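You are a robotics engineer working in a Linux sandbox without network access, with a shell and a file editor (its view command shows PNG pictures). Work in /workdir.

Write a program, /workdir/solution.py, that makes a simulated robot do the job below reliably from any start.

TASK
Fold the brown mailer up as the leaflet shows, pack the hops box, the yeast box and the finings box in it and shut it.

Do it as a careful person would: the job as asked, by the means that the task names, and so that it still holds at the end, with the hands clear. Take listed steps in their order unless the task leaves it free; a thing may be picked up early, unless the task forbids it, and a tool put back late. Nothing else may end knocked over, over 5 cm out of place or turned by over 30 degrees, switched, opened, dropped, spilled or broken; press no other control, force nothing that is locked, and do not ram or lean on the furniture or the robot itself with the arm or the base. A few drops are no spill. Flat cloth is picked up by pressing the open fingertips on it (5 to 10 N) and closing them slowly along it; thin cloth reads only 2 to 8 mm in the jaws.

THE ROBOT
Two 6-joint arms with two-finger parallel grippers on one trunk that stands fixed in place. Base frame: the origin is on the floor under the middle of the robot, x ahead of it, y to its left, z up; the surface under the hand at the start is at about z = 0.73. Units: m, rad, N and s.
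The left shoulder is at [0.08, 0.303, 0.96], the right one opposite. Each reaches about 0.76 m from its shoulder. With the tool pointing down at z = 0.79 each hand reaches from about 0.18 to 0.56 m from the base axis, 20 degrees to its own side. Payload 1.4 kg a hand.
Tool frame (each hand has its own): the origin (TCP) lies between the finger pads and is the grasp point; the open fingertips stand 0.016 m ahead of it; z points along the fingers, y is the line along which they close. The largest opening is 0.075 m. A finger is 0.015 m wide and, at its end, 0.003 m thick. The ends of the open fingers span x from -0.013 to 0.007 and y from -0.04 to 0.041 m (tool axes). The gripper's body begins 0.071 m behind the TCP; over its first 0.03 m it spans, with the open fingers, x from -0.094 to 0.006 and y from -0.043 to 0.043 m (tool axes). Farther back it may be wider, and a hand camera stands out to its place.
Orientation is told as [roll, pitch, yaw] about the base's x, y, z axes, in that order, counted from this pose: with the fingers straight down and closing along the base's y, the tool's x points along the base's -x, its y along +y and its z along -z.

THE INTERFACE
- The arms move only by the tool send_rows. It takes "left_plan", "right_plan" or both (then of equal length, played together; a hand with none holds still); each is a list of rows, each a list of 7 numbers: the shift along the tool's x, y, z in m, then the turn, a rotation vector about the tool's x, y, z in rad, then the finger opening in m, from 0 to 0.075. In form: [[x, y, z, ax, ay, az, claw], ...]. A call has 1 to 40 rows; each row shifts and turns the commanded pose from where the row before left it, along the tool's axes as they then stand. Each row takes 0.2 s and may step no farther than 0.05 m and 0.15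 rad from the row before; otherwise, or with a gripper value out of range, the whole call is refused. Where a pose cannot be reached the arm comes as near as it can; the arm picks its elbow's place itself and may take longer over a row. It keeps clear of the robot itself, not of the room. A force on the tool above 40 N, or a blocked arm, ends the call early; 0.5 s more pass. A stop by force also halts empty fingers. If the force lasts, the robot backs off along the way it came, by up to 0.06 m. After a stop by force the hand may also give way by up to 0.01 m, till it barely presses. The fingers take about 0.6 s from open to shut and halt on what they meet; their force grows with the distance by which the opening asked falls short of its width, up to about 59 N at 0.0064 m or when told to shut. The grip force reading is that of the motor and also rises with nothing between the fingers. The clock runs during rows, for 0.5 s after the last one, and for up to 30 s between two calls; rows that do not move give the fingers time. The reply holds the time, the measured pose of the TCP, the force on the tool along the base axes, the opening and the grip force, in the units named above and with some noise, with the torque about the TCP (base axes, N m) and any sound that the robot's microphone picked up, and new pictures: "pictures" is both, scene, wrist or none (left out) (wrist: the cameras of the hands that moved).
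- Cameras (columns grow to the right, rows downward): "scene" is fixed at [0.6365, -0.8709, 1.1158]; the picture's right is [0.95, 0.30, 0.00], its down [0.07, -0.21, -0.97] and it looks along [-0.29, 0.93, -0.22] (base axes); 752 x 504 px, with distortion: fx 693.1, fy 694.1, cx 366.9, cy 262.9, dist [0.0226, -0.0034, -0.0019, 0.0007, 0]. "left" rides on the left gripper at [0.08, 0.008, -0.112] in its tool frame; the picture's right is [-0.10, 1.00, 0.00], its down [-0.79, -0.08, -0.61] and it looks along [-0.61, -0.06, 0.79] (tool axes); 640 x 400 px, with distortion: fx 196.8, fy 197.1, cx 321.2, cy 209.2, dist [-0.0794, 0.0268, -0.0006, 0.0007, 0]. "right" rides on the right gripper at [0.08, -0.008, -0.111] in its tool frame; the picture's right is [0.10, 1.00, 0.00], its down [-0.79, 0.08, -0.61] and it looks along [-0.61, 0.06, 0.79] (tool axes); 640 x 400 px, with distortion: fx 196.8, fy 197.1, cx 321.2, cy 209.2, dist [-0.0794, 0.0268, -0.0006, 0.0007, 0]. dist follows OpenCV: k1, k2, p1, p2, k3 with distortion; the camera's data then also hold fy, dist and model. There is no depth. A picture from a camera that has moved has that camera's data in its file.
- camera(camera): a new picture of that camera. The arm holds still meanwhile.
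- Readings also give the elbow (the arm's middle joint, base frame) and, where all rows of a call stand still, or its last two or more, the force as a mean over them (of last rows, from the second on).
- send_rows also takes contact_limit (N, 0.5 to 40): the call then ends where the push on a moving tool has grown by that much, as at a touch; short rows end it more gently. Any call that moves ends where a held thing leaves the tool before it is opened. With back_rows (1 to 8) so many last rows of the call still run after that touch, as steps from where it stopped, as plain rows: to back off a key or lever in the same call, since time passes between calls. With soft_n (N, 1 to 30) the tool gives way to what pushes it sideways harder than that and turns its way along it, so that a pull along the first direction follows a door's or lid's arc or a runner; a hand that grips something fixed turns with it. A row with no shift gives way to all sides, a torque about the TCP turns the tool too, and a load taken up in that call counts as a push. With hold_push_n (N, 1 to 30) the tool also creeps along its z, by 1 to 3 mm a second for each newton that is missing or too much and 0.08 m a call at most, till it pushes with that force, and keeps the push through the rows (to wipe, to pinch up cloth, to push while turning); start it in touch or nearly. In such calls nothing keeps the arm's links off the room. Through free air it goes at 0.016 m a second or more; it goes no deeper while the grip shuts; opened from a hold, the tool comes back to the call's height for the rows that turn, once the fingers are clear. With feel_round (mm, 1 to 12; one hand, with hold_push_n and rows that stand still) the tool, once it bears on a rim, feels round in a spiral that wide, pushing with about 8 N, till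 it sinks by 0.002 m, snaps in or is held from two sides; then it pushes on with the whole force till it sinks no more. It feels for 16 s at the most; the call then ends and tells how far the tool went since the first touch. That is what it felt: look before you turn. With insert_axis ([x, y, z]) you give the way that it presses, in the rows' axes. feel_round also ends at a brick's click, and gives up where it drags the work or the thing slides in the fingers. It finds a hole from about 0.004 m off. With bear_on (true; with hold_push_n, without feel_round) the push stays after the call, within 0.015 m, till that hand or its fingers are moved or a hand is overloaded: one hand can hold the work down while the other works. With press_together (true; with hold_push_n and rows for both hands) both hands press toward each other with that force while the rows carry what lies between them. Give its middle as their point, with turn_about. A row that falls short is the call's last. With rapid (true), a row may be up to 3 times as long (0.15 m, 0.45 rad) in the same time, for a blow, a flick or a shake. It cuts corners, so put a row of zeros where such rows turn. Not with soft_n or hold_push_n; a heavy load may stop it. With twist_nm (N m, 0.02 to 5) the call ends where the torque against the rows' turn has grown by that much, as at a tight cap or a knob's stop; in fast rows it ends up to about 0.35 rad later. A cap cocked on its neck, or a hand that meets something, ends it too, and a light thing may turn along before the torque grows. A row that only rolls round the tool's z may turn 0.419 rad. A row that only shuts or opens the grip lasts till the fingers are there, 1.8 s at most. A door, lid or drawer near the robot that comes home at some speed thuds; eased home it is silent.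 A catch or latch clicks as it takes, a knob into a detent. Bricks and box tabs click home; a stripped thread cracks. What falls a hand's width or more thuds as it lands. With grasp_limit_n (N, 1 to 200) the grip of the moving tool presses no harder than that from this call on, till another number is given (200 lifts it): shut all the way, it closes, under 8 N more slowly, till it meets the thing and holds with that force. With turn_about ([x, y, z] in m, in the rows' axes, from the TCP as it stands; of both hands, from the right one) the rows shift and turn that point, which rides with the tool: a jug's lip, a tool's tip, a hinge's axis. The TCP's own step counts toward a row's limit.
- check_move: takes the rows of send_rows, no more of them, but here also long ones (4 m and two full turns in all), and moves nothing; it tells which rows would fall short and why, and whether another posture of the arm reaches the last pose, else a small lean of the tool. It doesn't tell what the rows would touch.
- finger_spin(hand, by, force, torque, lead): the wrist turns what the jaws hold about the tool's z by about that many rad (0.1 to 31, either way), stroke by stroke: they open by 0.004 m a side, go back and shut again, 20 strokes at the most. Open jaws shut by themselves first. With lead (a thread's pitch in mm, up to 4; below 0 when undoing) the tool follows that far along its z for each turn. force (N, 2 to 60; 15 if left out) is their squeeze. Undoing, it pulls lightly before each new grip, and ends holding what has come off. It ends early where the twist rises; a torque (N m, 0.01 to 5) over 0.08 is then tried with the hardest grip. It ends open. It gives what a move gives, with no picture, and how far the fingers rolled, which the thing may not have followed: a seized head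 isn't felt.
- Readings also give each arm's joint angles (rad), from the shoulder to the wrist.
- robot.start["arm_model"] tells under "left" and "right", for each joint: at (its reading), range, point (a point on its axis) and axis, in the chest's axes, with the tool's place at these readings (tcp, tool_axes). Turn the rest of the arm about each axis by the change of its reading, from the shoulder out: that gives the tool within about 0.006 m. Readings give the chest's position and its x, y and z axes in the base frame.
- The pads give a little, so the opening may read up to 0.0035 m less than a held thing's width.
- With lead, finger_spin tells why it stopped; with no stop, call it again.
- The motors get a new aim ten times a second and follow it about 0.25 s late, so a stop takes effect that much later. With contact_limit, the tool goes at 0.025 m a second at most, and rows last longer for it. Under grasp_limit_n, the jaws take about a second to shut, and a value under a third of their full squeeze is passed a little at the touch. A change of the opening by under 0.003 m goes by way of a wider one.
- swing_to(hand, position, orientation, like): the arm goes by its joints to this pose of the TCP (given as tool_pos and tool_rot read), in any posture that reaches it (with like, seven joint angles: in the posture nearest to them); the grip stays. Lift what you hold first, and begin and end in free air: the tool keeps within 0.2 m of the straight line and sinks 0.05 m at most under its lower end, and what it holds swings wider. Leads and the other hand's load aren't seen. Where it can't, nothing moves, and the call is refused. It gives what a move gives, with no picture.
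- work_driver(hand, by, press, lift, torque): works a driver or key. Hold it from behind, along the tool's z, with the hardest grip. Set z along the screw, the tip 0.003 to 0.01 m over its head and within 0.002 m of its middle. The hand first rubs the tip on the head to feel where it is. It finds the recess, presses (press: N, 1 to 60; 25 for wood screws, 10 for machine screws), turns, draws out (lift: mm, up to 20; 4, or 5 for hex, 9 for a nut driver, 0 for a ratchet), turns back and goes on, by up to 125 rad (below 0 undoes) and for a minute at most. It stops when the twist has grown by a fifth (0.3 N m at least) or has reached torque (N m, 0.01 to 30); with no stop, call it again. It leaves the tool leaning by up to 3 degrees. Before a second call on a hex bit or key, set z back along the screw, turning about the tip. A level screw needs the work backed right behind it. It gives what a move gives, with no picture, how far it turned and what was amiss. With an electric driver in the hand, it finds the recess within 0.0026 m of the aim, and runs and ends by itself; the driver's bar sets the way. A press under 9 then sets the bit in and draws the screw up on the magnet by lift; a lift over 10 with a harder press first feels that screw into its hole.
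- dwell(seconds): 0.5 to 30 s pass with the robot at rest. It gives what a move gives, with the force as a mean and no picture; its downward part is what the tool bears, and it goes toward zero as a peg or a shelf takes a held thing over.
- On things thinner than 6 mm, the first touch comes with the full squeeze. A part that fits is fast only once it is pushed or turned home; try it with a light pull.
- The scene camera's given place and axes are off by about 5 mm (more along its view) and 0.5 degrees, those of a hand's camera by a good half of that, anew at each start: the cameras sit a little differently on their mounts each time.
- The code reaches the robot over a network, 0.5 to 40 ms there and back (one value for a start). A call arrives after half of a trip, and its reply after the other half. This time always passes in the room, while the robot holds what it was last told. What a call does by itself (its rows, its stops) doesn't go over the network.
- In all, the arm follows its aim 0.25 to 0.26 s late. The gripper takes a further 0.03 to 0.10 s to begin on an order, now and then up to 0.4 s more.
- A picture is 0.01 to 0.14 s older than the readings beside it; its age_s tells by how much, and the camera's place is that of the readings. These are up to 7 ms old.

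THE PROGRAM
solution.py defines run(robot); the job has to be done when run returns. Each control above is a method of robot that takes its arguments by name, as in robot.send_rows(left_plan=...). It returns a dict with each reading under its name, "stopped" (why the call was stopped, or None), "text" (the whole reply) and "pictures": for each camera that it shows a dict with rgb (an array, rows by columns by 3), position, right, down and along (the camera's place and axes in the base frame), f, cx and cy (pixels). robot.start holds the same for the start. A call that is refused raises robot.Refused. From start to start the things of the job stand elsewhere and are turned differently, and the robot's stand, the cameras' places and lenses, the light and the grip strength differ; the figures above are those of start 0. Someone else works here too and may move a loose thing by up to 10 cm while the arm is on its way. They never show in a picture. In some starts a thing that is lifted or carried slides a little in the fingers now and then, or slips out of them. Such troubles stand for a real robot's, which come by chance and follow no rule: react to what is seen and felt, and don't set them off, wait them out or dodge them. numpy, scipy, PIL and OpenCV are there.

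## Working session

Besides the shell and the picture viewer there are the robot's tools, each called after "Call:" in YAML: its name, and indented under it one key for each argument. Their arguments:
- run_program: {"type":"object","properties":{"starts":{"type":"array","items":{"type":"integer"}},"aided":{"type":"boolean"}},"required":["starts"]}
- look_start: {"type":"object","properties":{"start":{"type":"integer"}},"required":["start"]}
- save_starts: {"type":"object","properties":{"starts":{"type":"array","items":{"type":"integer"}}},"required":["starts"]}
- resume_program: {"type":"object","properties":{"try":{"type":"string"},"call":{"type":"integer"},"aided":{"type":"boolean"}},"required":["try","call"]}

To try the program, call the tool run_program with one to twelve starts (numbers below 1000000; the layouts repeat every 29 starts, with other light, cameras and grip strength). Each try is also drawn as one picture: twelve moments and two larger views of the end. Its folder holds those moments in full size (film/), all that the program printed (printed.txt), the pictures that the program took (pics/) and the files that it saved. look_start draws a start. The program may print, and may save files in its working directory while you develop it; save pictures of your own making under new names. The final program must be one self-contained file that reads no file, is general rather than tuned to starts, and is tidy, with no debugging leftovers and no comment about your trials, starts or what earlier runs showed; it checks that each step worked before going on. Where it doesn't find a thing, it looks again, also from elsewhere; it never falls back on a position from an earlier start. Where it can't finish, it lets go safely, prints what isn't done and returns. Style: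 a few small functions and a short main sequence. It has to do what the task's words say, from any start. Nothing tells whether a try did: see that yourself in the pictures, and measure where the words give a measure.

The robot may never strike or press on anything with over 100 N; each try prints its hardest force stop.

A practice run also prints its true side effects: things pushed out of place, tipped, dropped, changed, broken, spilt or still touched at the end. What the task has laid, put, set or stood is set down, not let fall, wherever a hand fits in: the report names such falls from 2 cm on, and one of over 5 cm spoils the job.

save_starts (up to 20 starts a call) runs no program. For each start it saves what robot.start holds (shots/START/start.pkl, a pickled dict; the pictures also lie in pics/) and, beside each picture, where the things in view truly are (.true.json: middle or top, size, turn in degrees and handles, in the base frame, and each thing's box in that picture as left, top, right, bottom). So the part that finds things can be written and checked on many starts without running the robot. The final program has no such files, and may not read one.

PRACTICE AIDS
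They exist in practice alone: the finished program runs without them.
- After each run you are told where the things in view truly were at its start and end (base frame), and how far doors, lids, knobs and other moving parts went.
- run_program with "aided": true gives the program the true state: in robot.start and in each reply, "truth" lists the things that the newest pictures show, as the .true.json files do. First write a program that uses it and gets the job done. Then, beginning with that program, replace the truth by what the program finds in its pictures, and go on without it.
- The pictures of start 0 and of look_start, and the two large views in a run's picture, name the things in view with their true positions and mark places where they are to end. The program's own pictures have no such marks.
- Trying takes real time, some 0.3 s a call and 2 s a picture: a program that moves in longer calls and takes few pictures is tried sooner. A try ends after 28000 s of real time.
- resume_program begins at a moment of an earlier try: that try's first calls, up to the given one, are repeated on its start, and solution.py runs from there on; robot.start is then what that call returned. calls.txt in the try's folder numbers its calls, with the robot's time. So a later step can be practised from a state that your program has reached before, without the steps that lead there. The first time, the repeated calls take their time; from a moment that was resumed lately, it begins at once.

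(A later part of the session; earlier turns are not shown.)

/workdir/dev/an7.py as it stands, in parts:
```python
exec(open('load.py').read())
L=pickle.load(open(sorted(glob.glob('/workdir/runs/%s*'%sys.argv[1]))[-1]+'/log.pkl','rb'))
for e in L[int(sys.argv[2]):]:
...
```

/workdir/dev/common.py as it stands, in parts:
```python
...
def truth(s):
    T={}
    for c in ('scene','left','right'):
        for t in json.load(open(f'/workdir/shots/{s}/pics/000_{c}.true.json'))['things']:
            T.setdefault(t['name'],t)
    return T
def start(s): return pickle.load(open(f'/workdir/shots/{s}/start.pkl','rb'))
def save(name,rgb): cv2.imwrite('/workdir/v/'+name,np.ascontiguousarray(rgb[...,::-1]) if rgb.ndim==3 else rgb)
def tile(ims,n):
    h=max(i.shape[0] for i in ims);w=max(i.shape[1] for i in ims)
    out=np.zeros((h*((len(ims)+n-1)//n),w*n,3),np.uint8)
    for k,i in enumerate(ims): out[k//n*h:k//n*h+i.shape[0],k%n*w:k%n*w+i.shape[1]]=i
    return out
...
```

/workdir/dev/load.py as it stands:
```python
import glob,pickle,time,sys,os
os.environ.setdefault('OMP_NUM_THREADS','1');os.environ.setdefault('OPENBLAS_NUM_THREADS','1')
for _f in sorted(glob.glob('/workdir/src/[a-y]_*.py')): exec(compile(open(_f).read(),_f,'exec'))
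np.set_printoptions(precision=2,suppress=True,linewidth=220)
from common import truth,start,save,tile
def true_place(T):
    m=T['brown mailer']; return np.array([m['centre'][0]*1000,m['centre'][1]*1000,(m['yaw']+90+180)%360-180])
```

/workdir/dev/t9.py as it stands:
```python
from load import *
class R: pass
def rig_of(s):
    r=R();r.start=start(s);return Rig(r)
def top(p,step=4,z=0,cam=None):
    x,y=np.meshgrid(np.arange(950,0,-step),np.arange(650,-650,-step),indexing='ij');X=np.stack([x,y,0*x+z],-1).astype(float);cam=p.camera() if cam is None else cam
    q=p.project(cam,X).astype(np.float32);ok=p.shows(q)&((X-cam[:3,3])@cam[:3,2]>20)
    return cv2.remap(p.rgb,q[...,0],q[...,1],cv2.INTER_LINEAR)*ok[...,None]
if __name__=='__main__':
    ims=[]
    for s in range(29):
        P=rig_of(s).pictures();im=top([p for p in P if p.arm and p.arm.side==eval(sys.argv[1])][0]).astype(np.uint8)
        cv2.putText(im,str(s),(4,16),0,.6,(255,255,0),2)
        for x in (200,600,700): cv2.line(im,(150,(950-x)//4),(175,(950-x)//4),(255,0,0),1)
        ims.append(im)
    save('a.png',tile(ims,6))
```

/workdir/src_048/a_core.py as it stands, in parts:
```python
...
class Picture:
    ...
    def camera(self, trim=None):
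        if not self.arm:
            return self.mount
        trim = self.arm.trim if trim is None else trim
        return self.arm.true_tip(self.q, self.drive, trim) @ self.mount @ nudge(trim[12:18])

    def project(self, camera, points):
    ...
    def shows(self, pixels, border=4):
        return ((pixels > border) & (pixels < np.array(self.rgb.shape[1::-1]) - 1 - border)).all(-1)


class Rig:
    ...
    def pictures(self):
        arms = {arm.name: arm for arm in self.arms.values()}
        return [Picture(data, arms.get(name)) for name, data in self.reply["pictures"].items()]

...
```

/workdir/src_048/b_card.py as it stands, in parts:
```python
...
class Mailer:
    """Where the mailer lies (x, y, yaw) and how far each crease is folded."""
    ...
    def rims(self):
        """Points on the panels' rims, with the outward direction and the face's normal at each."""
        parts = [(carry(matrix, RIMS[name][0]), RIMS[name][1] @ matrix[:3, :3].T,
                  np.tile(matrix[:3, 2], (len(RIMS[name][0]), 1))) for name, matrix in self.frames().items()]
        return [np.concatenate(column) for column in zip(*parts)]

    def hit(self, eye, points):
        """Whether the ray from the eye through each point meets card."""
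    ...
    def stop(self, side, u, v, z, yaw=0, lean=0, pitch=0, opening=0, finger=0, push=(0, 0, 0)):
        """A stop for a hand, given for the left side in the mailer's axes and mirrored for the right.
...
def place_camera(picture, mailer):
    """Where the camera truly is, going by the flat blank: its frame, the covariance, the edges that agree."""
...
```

```bash
cd /workdir/dev && cat sim.py t7.py
```

```text
"""local replica: python sim.py xN [x y psi] [k=v ...]"""
exec(open('/workdir/dev/load.py').read())
import mujoco,copy
OPT=dict(mu=0.5,pad=0.55,M=0.63,seed=0,err=0,con=1,start=6)
def prism(poly,z0,z1): return [(u,v,z) for u,v in poly for z in (z0,z1)]
def nm(k): return k if isinstance(k,str) else SIDE_NAME[k[1]][0]+'_'+k[0].replace(' ','')
def f(a): return ' '.join('%.6f'%x for x in np.ravel(a)/1000)
SL=[(0,-5,4,3),(3,-10,7,3.2),(20,-28,7,6),(39,-42,7,11.5),(53,-58,7,16),(61,-90,7,19),(75,-90,7,20)]
def box(lo,hi): return [(x,y,z) for x in (lo[0],hi[0]) for y in (lo[1],hi[1]) for z in (lo[2],hi[2])]
def cyl(x,r,z0,z1): return prism([(x+r*cos(a),r*sin(a)) for a in range(0,360,45)],z0,z1)
def build(place):
    A=[]
    def geom(n,v,extra): A.append('<mesh name="%s" vertex="%s"/>'%(n,f(np.array(v,float))));return '<geom name="%s" type="mesh" mesh="%s" %s/>'%(n,n,extra)
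    def panel(k,o):
        par,c,d,poly=PANELS[k];c=np.array([*c,1.5])
        if k[0]=='inner': poly=[p for p in poly if abs(p[1])<243]
        s='<body name="%s" pos="%s">'%(nm(k),f(c-o)) if par else '<body name="base" pos="%s" euler="0 0 %f"><freejoint/>'%(f([*place[:2],1.5]),np.radians(place[2]))
        if par: s+='<joint name="%s" axis="%d %d 0" range="-1.5 3.15" damping="0.0015" armature="2e-5" frictionloss="0.001" solimpfriction="0.999 0.9999 0.001"/>'%(nm(k),d[1],-d[0])
        s+=geom(nm(k),np.array(prism(poly,0,3))-c,'density="170" contype="1" conaffinity="7" friction="%f"'%OPT['mu'])
        return s+''.join(panel(j,c) for j in PANELS if PANELS[j][0]==k)+'</body>'
    def arm(s):
        n='L' if s>0 else 'R';W=WRIST_TO_TIP;G='contype="2" conaffinity="5" density="300" '
        J=[((60,300*s,230),(0,0,-s)),((20,0,0),(0,1,0)),((0,0,264),(0,1,0)),((-60,0,245),(0,1,0)),((0,0,74),(-s,0,0)),((0,0,0),(0,0,-s))];x=''
        for i,(p,a) in enumerate(J):
            kp=KP[i];x+='<body pos="%s" gravcomp="1"><inertial pos="0 0 0" mass="0.3" diaginertia="1e-3 1e-3 1e-3"/><joint name="%s%d" axis="%d %d %d" ref="%f" stiffness="%f" damping="%f" armature="%f" frictionloss="%f" solimpfriction="0.99 0.999 0.001"/>'%(f(p),n,i,*a,np.pi/2*(i==4),kp,kp*.08,kp*5e-4,kp*FRICTION_LAG[i])
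        x+=geom(n+'body',box((-94,-43,-117),(6,43,-85))+W,G)+geom(n+'motor',cyl(-44,30,-215,-100)+W,G)+geom(n+'cam',box((68,8*s-21,-150),(106,8*s+21,-122))+W,G)+geom(n+'brk',box((-14,-12,-140),(70,12,-130))+W,G)
        for g in (1,-1):
            x+='<body gravcomp="1"><joint name="%sf%d" type="slide" axis="0 %d 0" damping="250" armature="2"/>'%(n,g,g)
            for j,(a,b) in enumerate(((0,3),(2,5),(4,7))):
                x+=geom(n+('tip','mid','top')[j]+'+-'[g*s<0],np.array([(xx,g*y,-d) for d,x0,x1,t in SL[a:b] for xx in (x0,x1) for y in (0,t)])+W,G+'friction="%f"'%OPT['pad'])
            x+='</body>'
        x+='</body></body>'+geom(n+'j5',box((-100,-30,44),(30,30,106)),G)
        return x+'</body>'*4
    B=panel('base',0)+arm(1)+arm(-1)
    if OPT.get('boxes'):
        for n,(l,w,h,v) in BOXES.items():
            p={'hops':(601,151,-15),'yeast':(543,-317,-75),'finings':(689,-358,-34)}[n] if OPT['boxes']==1 else (place[0],place[1]+v,0)
            B+='<body name="%s" pos="%s" euler="0 0 %f"><freejoint/>'%(n,f([*p[:2],h/2+3.2]),np.radians(p[2]))+geom(n,box((-l/2,-w/2,-h/2),(l/2,w/2,h/2)),'density="%f" contype="1" conaffinity="7" friction="0.5"'%OPT.get('dens',200))+'</body>'
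    return mujoco.MjModel.from_xml_string('<mujoco><compiler angle="radian"/><option timestep="0.001" integrator="implicitfast" cone="elliptic" impratio="10" noslip_iterations="2"><flag multiccd="enable"/></option><default><geom solref="0.003 1" solimp="0.98 0.999 0.0005"/></default><asset>%s</asset><worldbody><geom name="table" type="plane" size="2 2 1" contype="4" conaffinity="3" priority="1" friction="%f"/>%s</worldbody><equality><joint joint1="Lf1" joint2="Lf-1" solref="0.003 1"/><joint joint1="Rf1" joint2="Rf-1" solref="0.003 1"/></equality></mujoco>'%(''.join(A),OPT.get('tab',.4),B))
KP=[300,300,300,20,20,10]
GB=np.concatenate([np.array(lo)+np.array([[i,j,k] for i in (0,.33,.67,1) for j in (0,.5,1) for k in (0,.5,1)])*(np.array(hi)-lo) for lo,hi in (((-88,-52,-88),(15,52,-15)),((-100,-60,-125),(18,45,-68)),((68,-8,-150),(104,25,-120)),((-80,-36,-220),(-8,36,-125)))])
def guard(F):
    P={s:carry(F[s],GB*(1,s,1)) for s in SIDES};o={}
    for s in SIDES: dx=P[s][:,0]-150;dz=P[s][:,2]-133;o['beam'+'LR'[s<0]]=np.where((dx>0)&(dz>0),np.hypot(dx,dz),np.maximum(dx,dz)).min()
    o['arms']=np.linalg.norm(P[1][:,None]-P[-1],axis=-1).min()-15
    return o
class Fake:
    class Refused(Exception): pass
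    def __init__(s,place):
        s.m=m=build(place);s.d=d=mujoco.MjData(m);s.keys=[k for k in PANELS if k!='base'];s.cj=np.array([m.joint(nm(k)).id for k in s.keys]);s.cq=m.jnt_qposadr[s.cj]
        L={'front':190,'back':190,'lid':174,'tuck':166,'front ear':65,'back ear':65,'outer':123,'top':118,'inner':116,'wing':109}
        s.M=np.array([L[k if isinstance(k,str) else k[0]] for k in s.keys])*OPT['M']/1000;s.peak=np.zeros(len(s.cj));s.ref=s.peak.copy();s.creep=s.peak.copy()
        s.k={};s.aq={};s.fq={};s.cmd={};s.w={1:75,-1:75};s.lim={1:59,-1:59};s.tq={};rng=np.random.default_rng(int(OPT['seed']));s.off={}
        for h in SIDES:
            a=s.k[h]=Arm.__new__(Arm);a.side=h;a.foot=frame((60,300*h,230));n='LR'[h<0];s.off[h]=frame(rng.normal(size=3)*OPT['err']*(1,1,.4))
            s.aq[h]=[m.joint(n+str(i)).qposadr[0] for i in range(6)];s.fq[h]=[m.joint(n+'f%d'%g) for g in (1,-1)]
            s.cmd[h]=hand_frame([340,260*h,180,0,0,0]);s.tq[h]=d.qpos[s.aq[h]]=m.qpos_spring[s.aq[h]]=s.ik(h,s.cmd[h])
            for j in s.fq[h]: d.qpos[j.qposadr[0]]=.0375
        s.touch={};s.worst={};s.film=[];s.latched=set();s.sound='';s.steps(.1);s.start=s.reply()
    def preset(s,folds,peaks={}):
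        for k,a in folds.items():
            i=s.keys.index(k);s.d.qpos[s.cq[i]]=np.radians(min(a,90) if k in ('front','back') and ('front ear',1) in folds else a);s.ref[i]=np.radians(a);s.peak[i]=np.radians(peaks.get(k,min(175,a/.55+12)))
        s.steps(.5)
    def erect(s,lid=-11,tuck=0,wing=0):
        fo=dict(front=84,back=88,lid=lid,tuck=tuck)
        for h in SIDES: fo.update({(k,h):90 for k in ('front ear','back ear','outer','top','inner')});fo['wing',h]=wing
        s.latched={1,-1};s.preset(fo,dict(lid=30,tuck=0)|{('wing',h):40*(h>0) for h in SIDES})
    def ik(s,h,T): return s.k[h].inverse(np.linalg.inv(s.k[h].foot)@s.off[h]@T)
    def steps(s,T,goal=None):
        m,d=s.m,s.d;n=int(round(T/.01));q0=dict(s.tq)
        for i in range(n):
            for h in SIDES:
                if goal and h in goal: s.tq[h]=q0[h]+(goal[h]-q0[h])*(i+1)/n
                m.qpos_spring[s.aq[h]]=s.tq[h];w=sum(d.qpos[j.qposadr[0]] for j in s.fq[h])*1000
                F=np.clip((s.w[h]-w)*9 if s.w[h]>0 else -w*20,-s.lim[h],59);v=sum(d.qvel[j.dofadr[0]] for j in s.fq[h])
                for j in s.fq[h]: d.qfrc_applied[j.dofadr[0]]=F;m.dof_damping[j.dofadr[0]]=max(300,abs(F)/.06)
            a=d.qpos[s.cq];s.peak=np.maximum(s.peak,abs(a));rg=np.maximum(.24,.5*s.peak+.12);s.ref=np.clip(s.ref,a-rg,a+np.where(s.ref>.05,.44,1)*rg)
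            s.ref+=np.maximum(0,a-s.ref-.83*rg)*.01/4;m.dof_frictionloss[m.jnt_dofadr[s.cj]]=.11*s.M
            m.jnt_stiffness[s.cj]=s.M/rg;m.qpos_spring[s.cq]=s.ref+s.creep
            for h in SIDES:
                I=[s.keys.index((k,h)) for k in ('outer','top','inner')]
                if h not in s.latched and abs(a[I[0]]-1.571)<.12 and a[I[1]]+a[I[2]]>3.08 and abs(a[I[1]]-1.571)<.5: s.latched.add(h);s.sound='click'
                if len(s.latched)==2: m.jnt_stiffness[s.cj[:2]]=(.5,3);m.qpos_spring[s.cq[:2]]=np.radians((84,90.5))
                if h in s.latched: m.jnt_stiffness[s.cj[I]]=3;m.qpos_spring[s.cq[I]]=np.pi/2
            mujoco.mj_step(m,d,10)
            if i%5==0:
                c6=np.zeros(6);now={}
                for k in range(d.ncon):
                    g=sorted(m.geom(x).name for x in d.contact.geom[k])
                    if g[0][0] in 'LR' or not ('table' in g or len(s.latched)==2 and ('ear' in g[0] or g[0]=='base' and g[1] in BOXES)): mujoco.mj_contactForce(m,d,k,c6);now[':'.join(g)]=now.get(':'.join(g),0)+c6[0]
                for k,v in now.items(): s.touch[k]=max(s.touch.get(k,0),v)
        if OPT.get('watch'):
            for k in range(d.ncon):
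                g=sorted(m.geom(x).name for x in d.contact.geom[k])
                if ':'.join(g)==OPT['watch']:
                    mujoco.mj_contactForce(m,d,k,c6);b=d.body(g[1]);R=b.xmat.reshape(3,3);Fr=d.contact.frame[k].reshape(3,3)
                    print('     w %.1f'%np.degrees(d.joint(g[1]).qpos[0]),(d.contact.pos[k]-b.xpos)@R*1000,'n',Fr[0]@R,'F',c6[:3]@Fr@R)
        s.film.append((D.n+1,d.qpos.copy()))
    def reply(s):
        m,d=s.m,s.d;r=dict(t=d.time,stopped=None,pictures={})
        for h in SIDES:
            T=np.linalg.inv(s.off[h])@s.k[h].foot@s.k[h].forward(d.qpos[s.aq[h]])@TIP_TO_TCP;n=SIDE_NAME[h]
            r.update({n+'_tool_pos':(T[:3,3]+(0,0,730))/1000,n+'_tool_rot':Rotation.from_matrix(T[:3,:3]@FINGERS_DOWN).as_euler('xyz'),n+'_gripper_width':sum(d.qpos[j.qposadr[0]] for j in s.fq[h]),n+'_ft_force':np.zeros(3),n+'_finger_force':0})
        b=d.body('base');R=b.xmat.reshape(3,3);inv={v:k for k,v in TN.items()}
        r['truth']=[dict(name='brown mailer',centre=b.xpos+(0,0,.73),yaw=np.degrees(np.arctan2(R[1,0],R[0,0]))-90,tilt=round(np.degrees(np.arccos(min(1,R[2,2])))))]+[dict(name=inv[k],now=np.degrees(d.qpos[q])) for k,q in zip(s.keys,s.cq)]
        if OPT.get('boxes'): r['truth']+=[dict(name=n+' box',centre=d.body(n).xpos+(0,0,.73),yaw=np.degrees(np.arctan2(d.body(n).xmat[3],d.body(n).xmat[0])),tilt=round(np.degrees(np.arccos(min(1,d.body(n).xmat[8]))))) for n in BOXES]
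        t=['%s %.0f'%kv for kv in s.touch.items() if kv[1]>.3 and OPT['con'] and (OPT['con']>1 or not any(x in kv[0] for x in ('tip','mid','top+','top-'))) and not (kv[0] in getattr(s,'old',{}) and kv[1]>5 and abs(s.old[kv[0]]-kv[1])<4)]+['!%s %.0f'%kv for kv in s.worst.items() if kv[1]<10]
        r['text']=', '.join(t)+('\nsound: '+s.sound if s.sound else '');s.old=s.touch;s.touch={};s.worst={};s.sound='';return r
    def go(s,T,goal):
        g=guard(s.cmd)
        for h,q in goal.items(): e=np.minimum(q-JOINT_LOW,JOINT_HIGH-q);g['%sJ%d'%('LR'[h<0],e.argmin()+1)]=e.min()*100
        for k,v in g.items(): s.worst[k]=min(s.worst.get(k,99),v)
        s.steps(T,goal)
    def send_rows(s,left_plan=None,right_plan=None,grasp_limit_n=None,**kw):
        P={h:p for h,p in ((1,left_plan),(-1,right_plan)) if p}
        for i in range(len(next(iter(P.values())))):
            for h,p in P.items():
                r=np.array(p[i]);assert np.linalg.norm(r[:3])<=.05 and np.linalg.norm(r[3:6])<=.15,r
                s.cmd[h]=s.cmd[h]@TIP_TO_TCP@nudge(np.r_[r[:3]*1000,r[3:6]])@np.linalg.inv(TIP_TO_TCP);s.w[h]=r[6]*1000
                if grasp_limit_n: s.lim[h]=min(59,grasp_limit_n)
            s.go(.2,{h:s.ik(h,s.cmd[h]) for h in P})
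        s.steps(.5);return s.reply()
    def swing_to(s,hand,position,orientation):
        h=1 if hand=='left' else -1;s.cmd[h]=frame(in_mm(position),Rotation.from_euler('xyz',orientation).as_matrix()@FINGERS_DOWN)@np.linalg.inv(TIP_TO_TCP)
        s.go(1.,{h:s.ik(h,s.cmd[h])});s.steps(.4);return s.reply()
    def dwell(s,seconds): s.steps(seconds);return s.reply()
    def draw(s,q,az,el,sc=0.85,size=(400,330)):
        m=s.m;d=mujoco.MjData(m);d.qpos[:]=q;mujoco.mj_kinematics(m,d);view=np.array([cos(el)*cos(az),cos(el)*sin(az),-sin(el)]);rt=np.array([sin(az),-cos(az),0]);dn=np.cross(view,rt)
        Z=np.full(size[::-1],1e9);im=np.full((*size[::-1],3),235,np.uint8);C=np.array([rt,dn,view]).T;ctr=np.r_[q[:2]*1000,80]
        for g in range(1,m.ngeom):
            i=m.geom_dataid[g];V=m.mesh_vert[m.mesh_vertadr[i]:][:m.mesh_vertnum[i]];Fa=m.mesh_face[m.mesh_faceadr[i]:][:m.mesh_facenum[i]]
            P=((V@d.geom_xmat[g].reshape(3,3).T+d.geom_xpos[g])*1000-ctr)@C*sc+(size[0]/2,size[1]/2,0);n=m.geom(g).name
            col=np.array((90,110,200) if n[0]=='L' else (90,180,110) if n[0]=='R' else (240,120,90) if 'ear' in n else (235,200,90) if 'inner' in n or 'tuck' in n else (215,165,110))
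            for t in P[Fa]:
                nn=np.cross(t[1]-t[0],t[2]-t[0]);nn/=np.linalg.norm(nn)+1e-12
                lo=np.maximum(t[:,:2].min(0).astype(int),0);hi=np.minimum(t[:,:2].max(0).astype(int)+2,size)
                if nn[2]>-.02 or (hi<=lo).any(): continue
                mk=np.zeros((hi-lo)[::-1],np.uint8);cv2.fillConvexPoly(mk,np.int32((t[:,:2]-lo)*16),1,shift=4);y,x=np.nonzero(mk);x=x+lo[0];y=y+lo[1]
                z=np.clip(t[0,2]-((x-t[0,0])*nn[0]+(y-t[0,1])*nn[1])/nn[2],t[:,2].min(),t[:,2].max());k=z<Z[y,x];Z[y[k],x[k]]=z[k];im[y[k],x[k]]=col*(.62+.38*nn@[.45,-.7,-.55])
        return im
    def shots(s,calls,views=((30,30),),per=1,cols=4,name='a.png'):
        ims=[]
        for c in calls:
            fr=[q for n,q in s.film if n==c] or [s.film[-1][1]]
            for j in np.linspace(0,len(fr)-1,per+1)[1:].astype(int):
                for v in views: im=s.draw(fr[j],*v);cv2.putText(im,str(c),(4,16),0,.6,(0,0,0),1);ims.append(im)
        save(name,tile(ims,cols))
exec(compile(open('/workdir/src/z_dev.py').read(),'z_dev','exec'))
LOCAL=True
def begin(robot):
    rig=Rig(robot);D.n=-1
    for a in rig.arms.values(): a.trim=a.trim*0;a.restart(75)
    rig.take(robot.start);return rig,Mailer(D.place)
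if __name__=='__main__':
    for a in sys.argv[2:]:
        if '=' in a: k,v=a.split('=');OPT[k]=eval(v)
    nums=[float(a) for a in sys.argv[2:] if '=' not in a];START=OPT['start']
    exec(compile(open('/workdir/dev/%s.py'%sys.argv[1]).read(),sys.argv[1],'exec'))
    robot=Fake(nums or (385,0,0));t0=time.time()
    try: trial(robot)
    except Exception: traceback.print_exc(limit=-2)
    print('sim %.0f s in %.0f s'%(robot.d.time,time.time()-t0))
    pickle.dump(robot.film,open('/workdir/cache/film.pkl','wb'))
from sim import *
r=Fake((360,0,0));rig,m=begin(r);a=rig.arms[1]
def dense(P):
    P=np.array(P,float);return np.concatenate([P[i]+(P[j]-P[i])*np.linspace(0,1,9)[:,None] for i in range(len(P)) for j in range(i)])
H=np.concatenate([dense(box((-94,-43,-117),(6,43,-85))),dense(cyl(-44,30,-215,-100)),dense(box((68,-13,-150),(106,29,-122)))]+[dense([(xx,y,-d) for d,x0,x1,t in SL[k:k+2] for xx in (x0,x1) for y in (-t-1.5,t+1.5)]) for k in range(6)])
def clear(m,st,keys):
    F=m.frames();P=carry(hand_frame(st),H);c=[]
    for k in keys:
        Q=carry(np.linalg.inv(F[k]),P);c.append(np.maximum((Q@HULLS[k][:,:3].T-HULLS[k][:,3]).max(1),abs(Q[:,2]-1.5)-1.5).min())
    return min(c)
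if __name__=='__main__':
  for x in (360,400,430):
    m.place[0]=x
    for p in (45,55,65):
      for al,dp in ((85,45),(75,45)):
        out=[]
        for lid,w in ((-11,0),(-11,50),(0,97),(20,97),(35,97)):
            fo=dict(back=90,lid=lid,wing=w);S={s:m.stop_on(s,fo,(130.4+al,87+dp,1.5),(0,-90,p)) for s in SIDES}
            m.folds.update(back=90,lid=lid);g=guard({s:hand_frame(S[s]) for s in SIDES})
            out.append('r%.2f b%d a%d c%d'%(a.room(S[1]),g['beamL'],g['arms'],clear(m,S[1],('lid','tuck'))))
        print(x,p,al,' | '.join(out))
  for x in (360,400,430):
    m.place[0]=x
    for be in (0,20,40,55,70):
        out=[]
        for t in (0,50,70,85,100):
            S={s:m.stop_on(s,dict(back=90,lid=28,tuck=t),(250.1+38,45,1.5),(0,-90,90-be)) for s in SIDES};g=guard({s:hand_frame(S[s]) for s in SIDES})
            q=a.joints_for(S[1]);out.append('r%.2f J%d b%d'%(a.room(S[1]),np.minimum(q-JOINT_LOW,JOINT_HIGH-q).argmin()+1,g['beamL']))
        print('tuck',x,be,' | '.join(out))
```

View /workdir/start0/pics/000_scene.png

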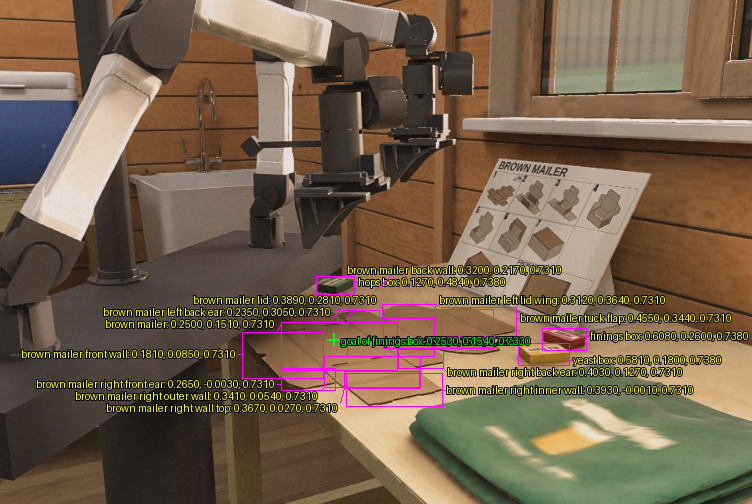

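```bash
cd /workdir/dev && cat > t10.py <<'E'
from load import *
names=set()
for s in range(29):
    T=truth(s);names|={n for n in T if not n.startswith('brown mailer')}
    f=lambda n:'%4d %4d %4d'%(T[n]['centre'][0]*1000,T[n]['centre'][1]*1000,T[n]['yaw']) if n in T else '      -       '
    print('%2d'%s,'%4d %4d %4d'%tuple(true_place(T)),'|',' | '.join(f(n+' box') for n in ('hops','yeast','finings')),np.round(np.array(start(s)['pictures']['scene']['position'])*1000-(0,0,730)))
print(names)
E
python t10.py
```

```text
 0  250  151   43 |  127  484 -101 |  581  180 -151 |  608  260  143 [ 636. -871.  386.]
 1  332  103   12 |  454  350 -173 |  476 -269   -1 |  588  -86  -41 [ 238. -759.  370.]
 2  292  -99    1 |  547  131 -159 |  400 -400   80 |  492 -338    8 [258. 678. 446.]
 3  289 -109   -1 |  313  207   43 |  392 -338  120 |  542 -362   -2 [ 36. 659. 511.]
 4  370  -76  -13 |  610  166  -99 |  548 -344   30 |  657 -340   70 [ 92. 655. 410.]
 5  296   29   18 |  517  295   72 |  530 -118  -79 |  500 -267  -28 [ 29. 726. 565.]
 6  391  -47   -2 |  602  195  -26 |  543 -317  -75 |  689 -358  -34 [281. 750. 360.]
 7  271   78  -17 |  536  238  110 |  359 -182  131 |  529 -187  133 [241. 796. 456.]
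 8  375   93  -13 |  570  333   29 |  612 -258 -173 |  519 -243   17 [228. 912. 349.]
 9  363  -63   21 |  462  183   34 |  580 -319   45 |  652 -216 -134 [211. 702. 444.]
10  286  -19    6 |  386  268  -63 |  475 -240 -142 |  560 -261  -74 [231. 839. 327.]
11  310   47  -20 |  500  299  162 |  363 -189  -36 |  585 -190 -137 [174. 823. 389.]
12  265  -25  -17 |  497  172 -174 |  539 -261   59 |  267 -353  -37 [  22. -821.  521.]
13  347  104   13 |  530  355  111 |  409 -230   51 |  592 -108   67 [ 154. -720.  435.]
14  316 -143  -17 |  542   56   16 |  487 -420  142 |  612 -379  -79 [  -98. -1171.   633.]
15  344   44   18 |  604  332 -137 |  472 -242  169 |  670 -268    4 [188. 870. 436.]
16  286    6    9 |  452  269 -162 |  462 -242    7 |  622 -308 -123 [ 88. 738. 405.]
17  393   -4  -36 |  641  252   26 |  520 -299  -11 |  686 -301  -73 [140. 736. 520.]
18  307   51  -34 |  506  319 -167 |  494 -239   30 |  596 -255 -122 [ 170. -787.  361.]
19  405   13   14 |  624  228  -27 |  401 -290  101 |  580 -292  -12 [ 126. -802.  345.]
20  292  -24    1 |  591  236  113 |  693 -249  -30 |  398 -224   97 [298. 819. 485.]
21  257   35    4 |  352  336   18 |  490 -248  159 |  546  -92   88 [  73. -270. 1293.]
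22  355  -37   25 |  389  232  -90 |  677 -275   59 |  557 -277   79 [ 203. -952.  365.]
23  294   -9   -3 |  487  198  -59 |  401 -272 -122 |  499 -273  -12 [  61. -739.  505.]
24  315   10   12 |  442  306 -169 |  528 -139 -176 |  664 -235  180 [   65. -1115.   468.]
25  327  -71  -13 |  598  168 -180 |  416 -310   50 |  575 -309  -86 [ 163. -834.  521.]
26  257  -61    0 |  479  191  154 |  428 -315 -104 |  525 -294  127 [119. 702. 472.]
27  282  -68    3 |  493  188   73 |  421 -290  -52 |  535 -259 -158 [  66. 1023.  592.]
28  299   46    6 |  534  337    8 |  512 -163   92 |  636 -174 -158 [ 68. 866. 393.]
{'hops box', 'finings box', 'folded green t-shirt', 'yeast box'}
```

```bash
cd /workdir/dev && cat > t11.py <<'E'
import pickle,glob,cv2,numpy as np
from common import *
ims=[]
for r,cs in (('039',(29,37,57,81)),('043',(103,125)),('044',(149,155))):
    L=pickle.load(open(sorted(glob.glob('/workdir/runs/%s*'%r))[-1]+'/log.pkl','rb'))
    for e in L:
        if e['n'] in cs:
            for p in e['pictures']:
                if p['name']=='left':
                    im=p['rgb'][::-1,::-1].copy();cv2.putText(im,'%d'%e['n'],(4,16),0,.6,(255,255,0),2);ims.append(im)
save('a.png',tile(ims,2))
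E
python t11.py
```

```text
(no output)
```

View /workdir/v/a.png

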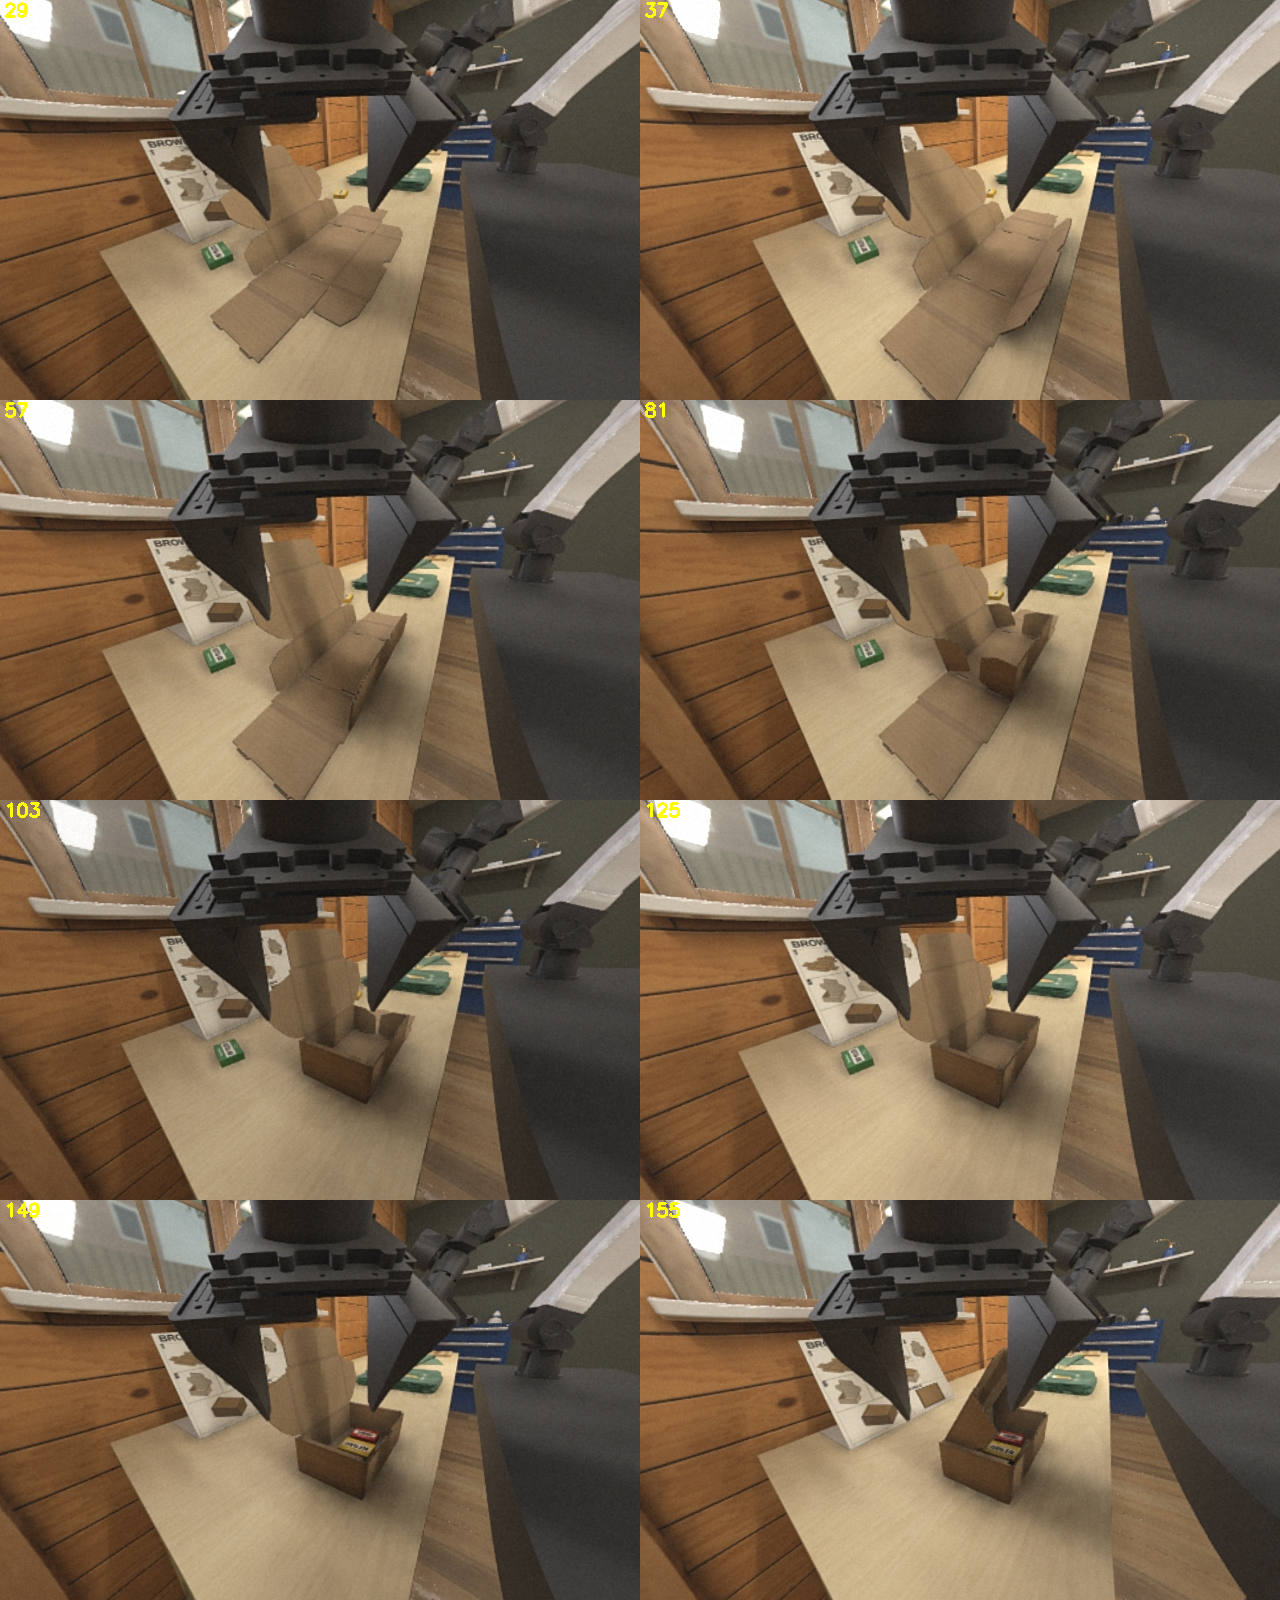

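```bash
cd /workdir/dev && cat > t12.py <<'E'
from t9 import *
def table_tone(p):
    spots=np.stack(np.meshgrid(np.arange(270,600,10.),np.arange(-300,320,10.),[0]),-1).reshape(-1,3)
    q=p.project(p.camera(),spots);x,y=q[p.shows(q)].astype(int).T;c=p.logs[y,x]
    c=c[(c[:,0]-c[:,2]>0.15)&(c[:,0]>c[:,1])];t=c[:,1]-2*(c[:,0]-c[:,1]);return np.median(c[t>np.percentile(t,75)],0)
ch=lambda c:np.array([c[...,1],c[...,0]-c[...,1],c[...,1]-c[...,2]]).T
if __name__=='__main__':
  for s in range(29):
    T=truth(s);m=Mailer(true_place(T));rig=rig_of(s);p=[p for p in rig.pictures() if p.arm and p.arm.side==-1][0]
    cam,_,n=place_camera(p,m);P,O,_=m.rims();eye=cam[:3,3];k=~m.hit(eye,P+O*14)
    def col(X):
        q=p.project(cam,X);x,y=q[p.shows(q)].astype(int).T;c=p.logs[y,x];return ch(c[c[:,0]-c[:,2]>.15])
    t=ch(table_tone(p));a=col((P+O*14)[k])-t;b=col((P-O*10)[k])-t
    sz=np.hypot(cv2.Sobel(p.logs[...,1],-1,1,0),cv2.Sobel(p.logs[...,1],-1,0,1))/8
    print(s,n,rig.arms[-1].stop[:3].astype(int),rig.arms[1].stop[:3].astype(int),t,'tab',np.median(a,0),'card',np.median(b,0),'rg',np.percentile(a[:,1],[85]),np.percentile(b[:,1],[10]),'%.3f'%np.median(sz[:200]))
E
python t12.py
```

```text
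0 161 [271  29 195] [300 343 242] [5.4277 0.1277 0.2789] tab [-0.158   0.0342  0.0061] card [-0.5058  0.1208  0.0827] rg [0.0613] [0.0141] 0.009
1 243 [320 -89 195] [323 226 241] [5.1643 0.1547 0.3129] tab [-0.1438  0.0151 -0.0083] card [-0.4281  0.0731  0.0158] rg [0.0233] [-0.0283] 0.008
2 166 [ 332 -353  195] [274  -1 195] [5.1188 0.1077 0.255 ] tab [-0.0375 -0.002  -0.0028] card [-0.3434  0.0555  0.018 ] rg [0.0065] [-0.0364] 0.008
3 227 [ 306 -249  195] [273  26 194] [5.1673 0.0683 0.216 ] tab [-0.0472  0.0014 -0.0051] card [-0.3298  0.063   0.0165] rg [0.0086] [0.0526] 0.007
4 250 [ 333 -303  219] [273  19 194] [5.2493 0.1053 0.2228] tab [ 0.0144 -0.0122 -0.0125] card [-0.2601  0.0589  0.0129] rg [0.0048] [0.047] 0.009
5 111 [ 327 -524  194] [366 146 194] [5.163  0.1491 0.3233] tab [-0.1249  0.0038  0.0047] card [-0.337   0.0558  0.0166] rg [0.0134] [0.0251] 0.007
6 234 [ 310 -244  195] [261  77 260] [5.2717 0.1216 0.2391] tab [-0.0311 -0.0058 -0.0112] card [-0.3175  0.0489  0.0156] rg [0.002] [0.0305] 0.007
7 188 [ 265 -451  223] [339 204 194] [4.9359 0.1569 0.2708] tab [-0.1041  0.0076 -0.    ] card [-0.4251  0.0625  0.0186] rg [0.017] [0.0469] 0.009
8 158 [ 336 -515  196] [251 466 272] [5.194  0.093  0.2291] tab [-0.1451  0.012   0.01  ] card [-0.4473  0.0746  0.0358] rg [0.0254] [0.0639] 0.007
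9 256 [ 293 -158  250] [272  32 195] [5.0988 0.1032 0.2634] tab [ 0.0066 -0.0061 -0.0009] card [-0.2712  0.0721  0.0291] rg [0.0174] [0.0549] 0.010
10 205 [ 348 -187  222] [324  80 195] [5.4749 0.078  0.2187] tab [-0.0711  0.0046  0.0144] card [-0.356   0.0883  0.0516] rg [0.014] [0.075] 0.006
11 177 [ 367 -143  195] [363 157 194] [5.164  0.1226 0.3029] tab [-0.2561  0.0025 -0.0631] card [-0.5534  0.0636 -0.032 ] rg [0.0192] [0.0474] 0.007
12 176 [ 336 -207  239] [271  20 195] [4.7771 0.1371 0.2656] tab [-0.0697 -0.0059 -0.0022] card [-0.36    0.0498  0.0179] rg [0.0024] [-0.0121] 0.011
13 251 [267 -58 257] [346 193 195] [5.3334 0.1771 0.2908] tab [-0.1725  0.0233  0.0011] card [-0.4616  0.0894  0.028 ] rg [0.037] [0.028] 0.009
14 246 [ 272 -285  271] [271 -31 222] [5.1042 0.1677 0.2941] tab [-0.0049 -0.0105 -0.0101] card [-0.3059  0.0524  0.0204] rg [-0.0004] [0.0373] 0.012
15 172 [ 350 -181  219] [360 163 194] [5.2288 0.1607 0.3209] tab [-0.1664  0.0108 -0.0032] card [-0.4375  0.081   0.017 ] rg [0.0273] [-0.0325] 0.007
16 209 [ 241 -481  228] [313 119 233] [5.2755 0.1125 0.2048] tab [-0.0182  0.0015  0.0016] card [-0.3115  0.0821  0.0366] rg [0.0173] [0.0707] 0.006
17 246 [ 337 -204  195] [314 108 195] [5.1329 0.1509 0.2809] tab [-0.0185 -0.0049 -0.0051] card [-0.3198  0.0621  0.0195] rg [0.008] [0.0411] 0.007
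18 195 [ 363 -151  195] [312 123 257] [5.2657 0.0465 0.2164] tab [-0.0443  0.0116  0.0029] card [-0.3461  0.0791  0.0223] rg [0.0205] [0.0715] 0.007
19 198 [ 363 -242  228] [310 126 246] [5.0734 0.1485 0.2854] tab [-0.1013  0.0037 -0.0091] card [-0.4002  0.0662  0.0159] rg [0.0132] [-0.0405] 0.007
20 224 [ 301 -144  239] [312 111 229] [5.1278 0.1158 0.2608] tab [-0.0291  0.0033  0.    ] card [-0.3478  0.0757  0.0256] rg [0.0163] [0.0664] 0.006
21 213 [264 -75 258] [286 174 258] [5.169  0.1646 0.2841] tab [-0.2076  0.0143 -0.0088] card [-0.483   0.0768  0.0176] rg [0.0245] [0.0202] 0.011
22 256 [ 231 -489  258] [270  49 194] [5.2874 0.0999 0.2679] tab [-0.0913  0.0099 -0.0012] card [-0.3476  0.072   0.0177] rg [0.0255] [0.0586] 0.008
23 249 [ 288 -168  242] [320  94 195] [5.1015 0.1483 0.2806] tab [-0.1068  0.0097  0.0038] card [-0.3835  0.0755  0.0326] rg [0.0243] [0.0637] 0.008
24 171 [ 349 -183  195] [260  87 264] [5.0798 0.1718 0.3076] tab [-0.1147 -0.0016  0.0034] card [-0.3412  0.0619  0.03  ] rg [0.0155] [-0.0448] 0.008
25 259 [ 324 -224  241] [272  25 195] [5.116  0.1676 0.28  ] tab [-0.0663  0.0049 -0.0039] card [-0.344   0.0616  0.0213] rg [0.0142] [0.043] 0.009
26 187 [ 327 -220  195] [274  18 239] [5.287  0.1194 0.2502] tab [-0.1034  0.011  -0.0019] card [-0.3848  0.0919  0.0209] rg [0.031] [0.0801] 0.008
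27 192 [ 314 -241  195] [269  38 249] [4.9656 0.1641 0.2532] tab [-0.0359 -0.0029 -0.0054] card [-0.3477  0.0563  0.0217] rg [0.0074] [-0.0218] 0.007
28 222 [ 302 -139  216] [299 152 241] [5.1576 0.127  0.2438] tab [-0.094   0.0121  0.0011] card [-0.3878  0.0753  0.0251] rg [0.0238] [0.0396] 0.008
```

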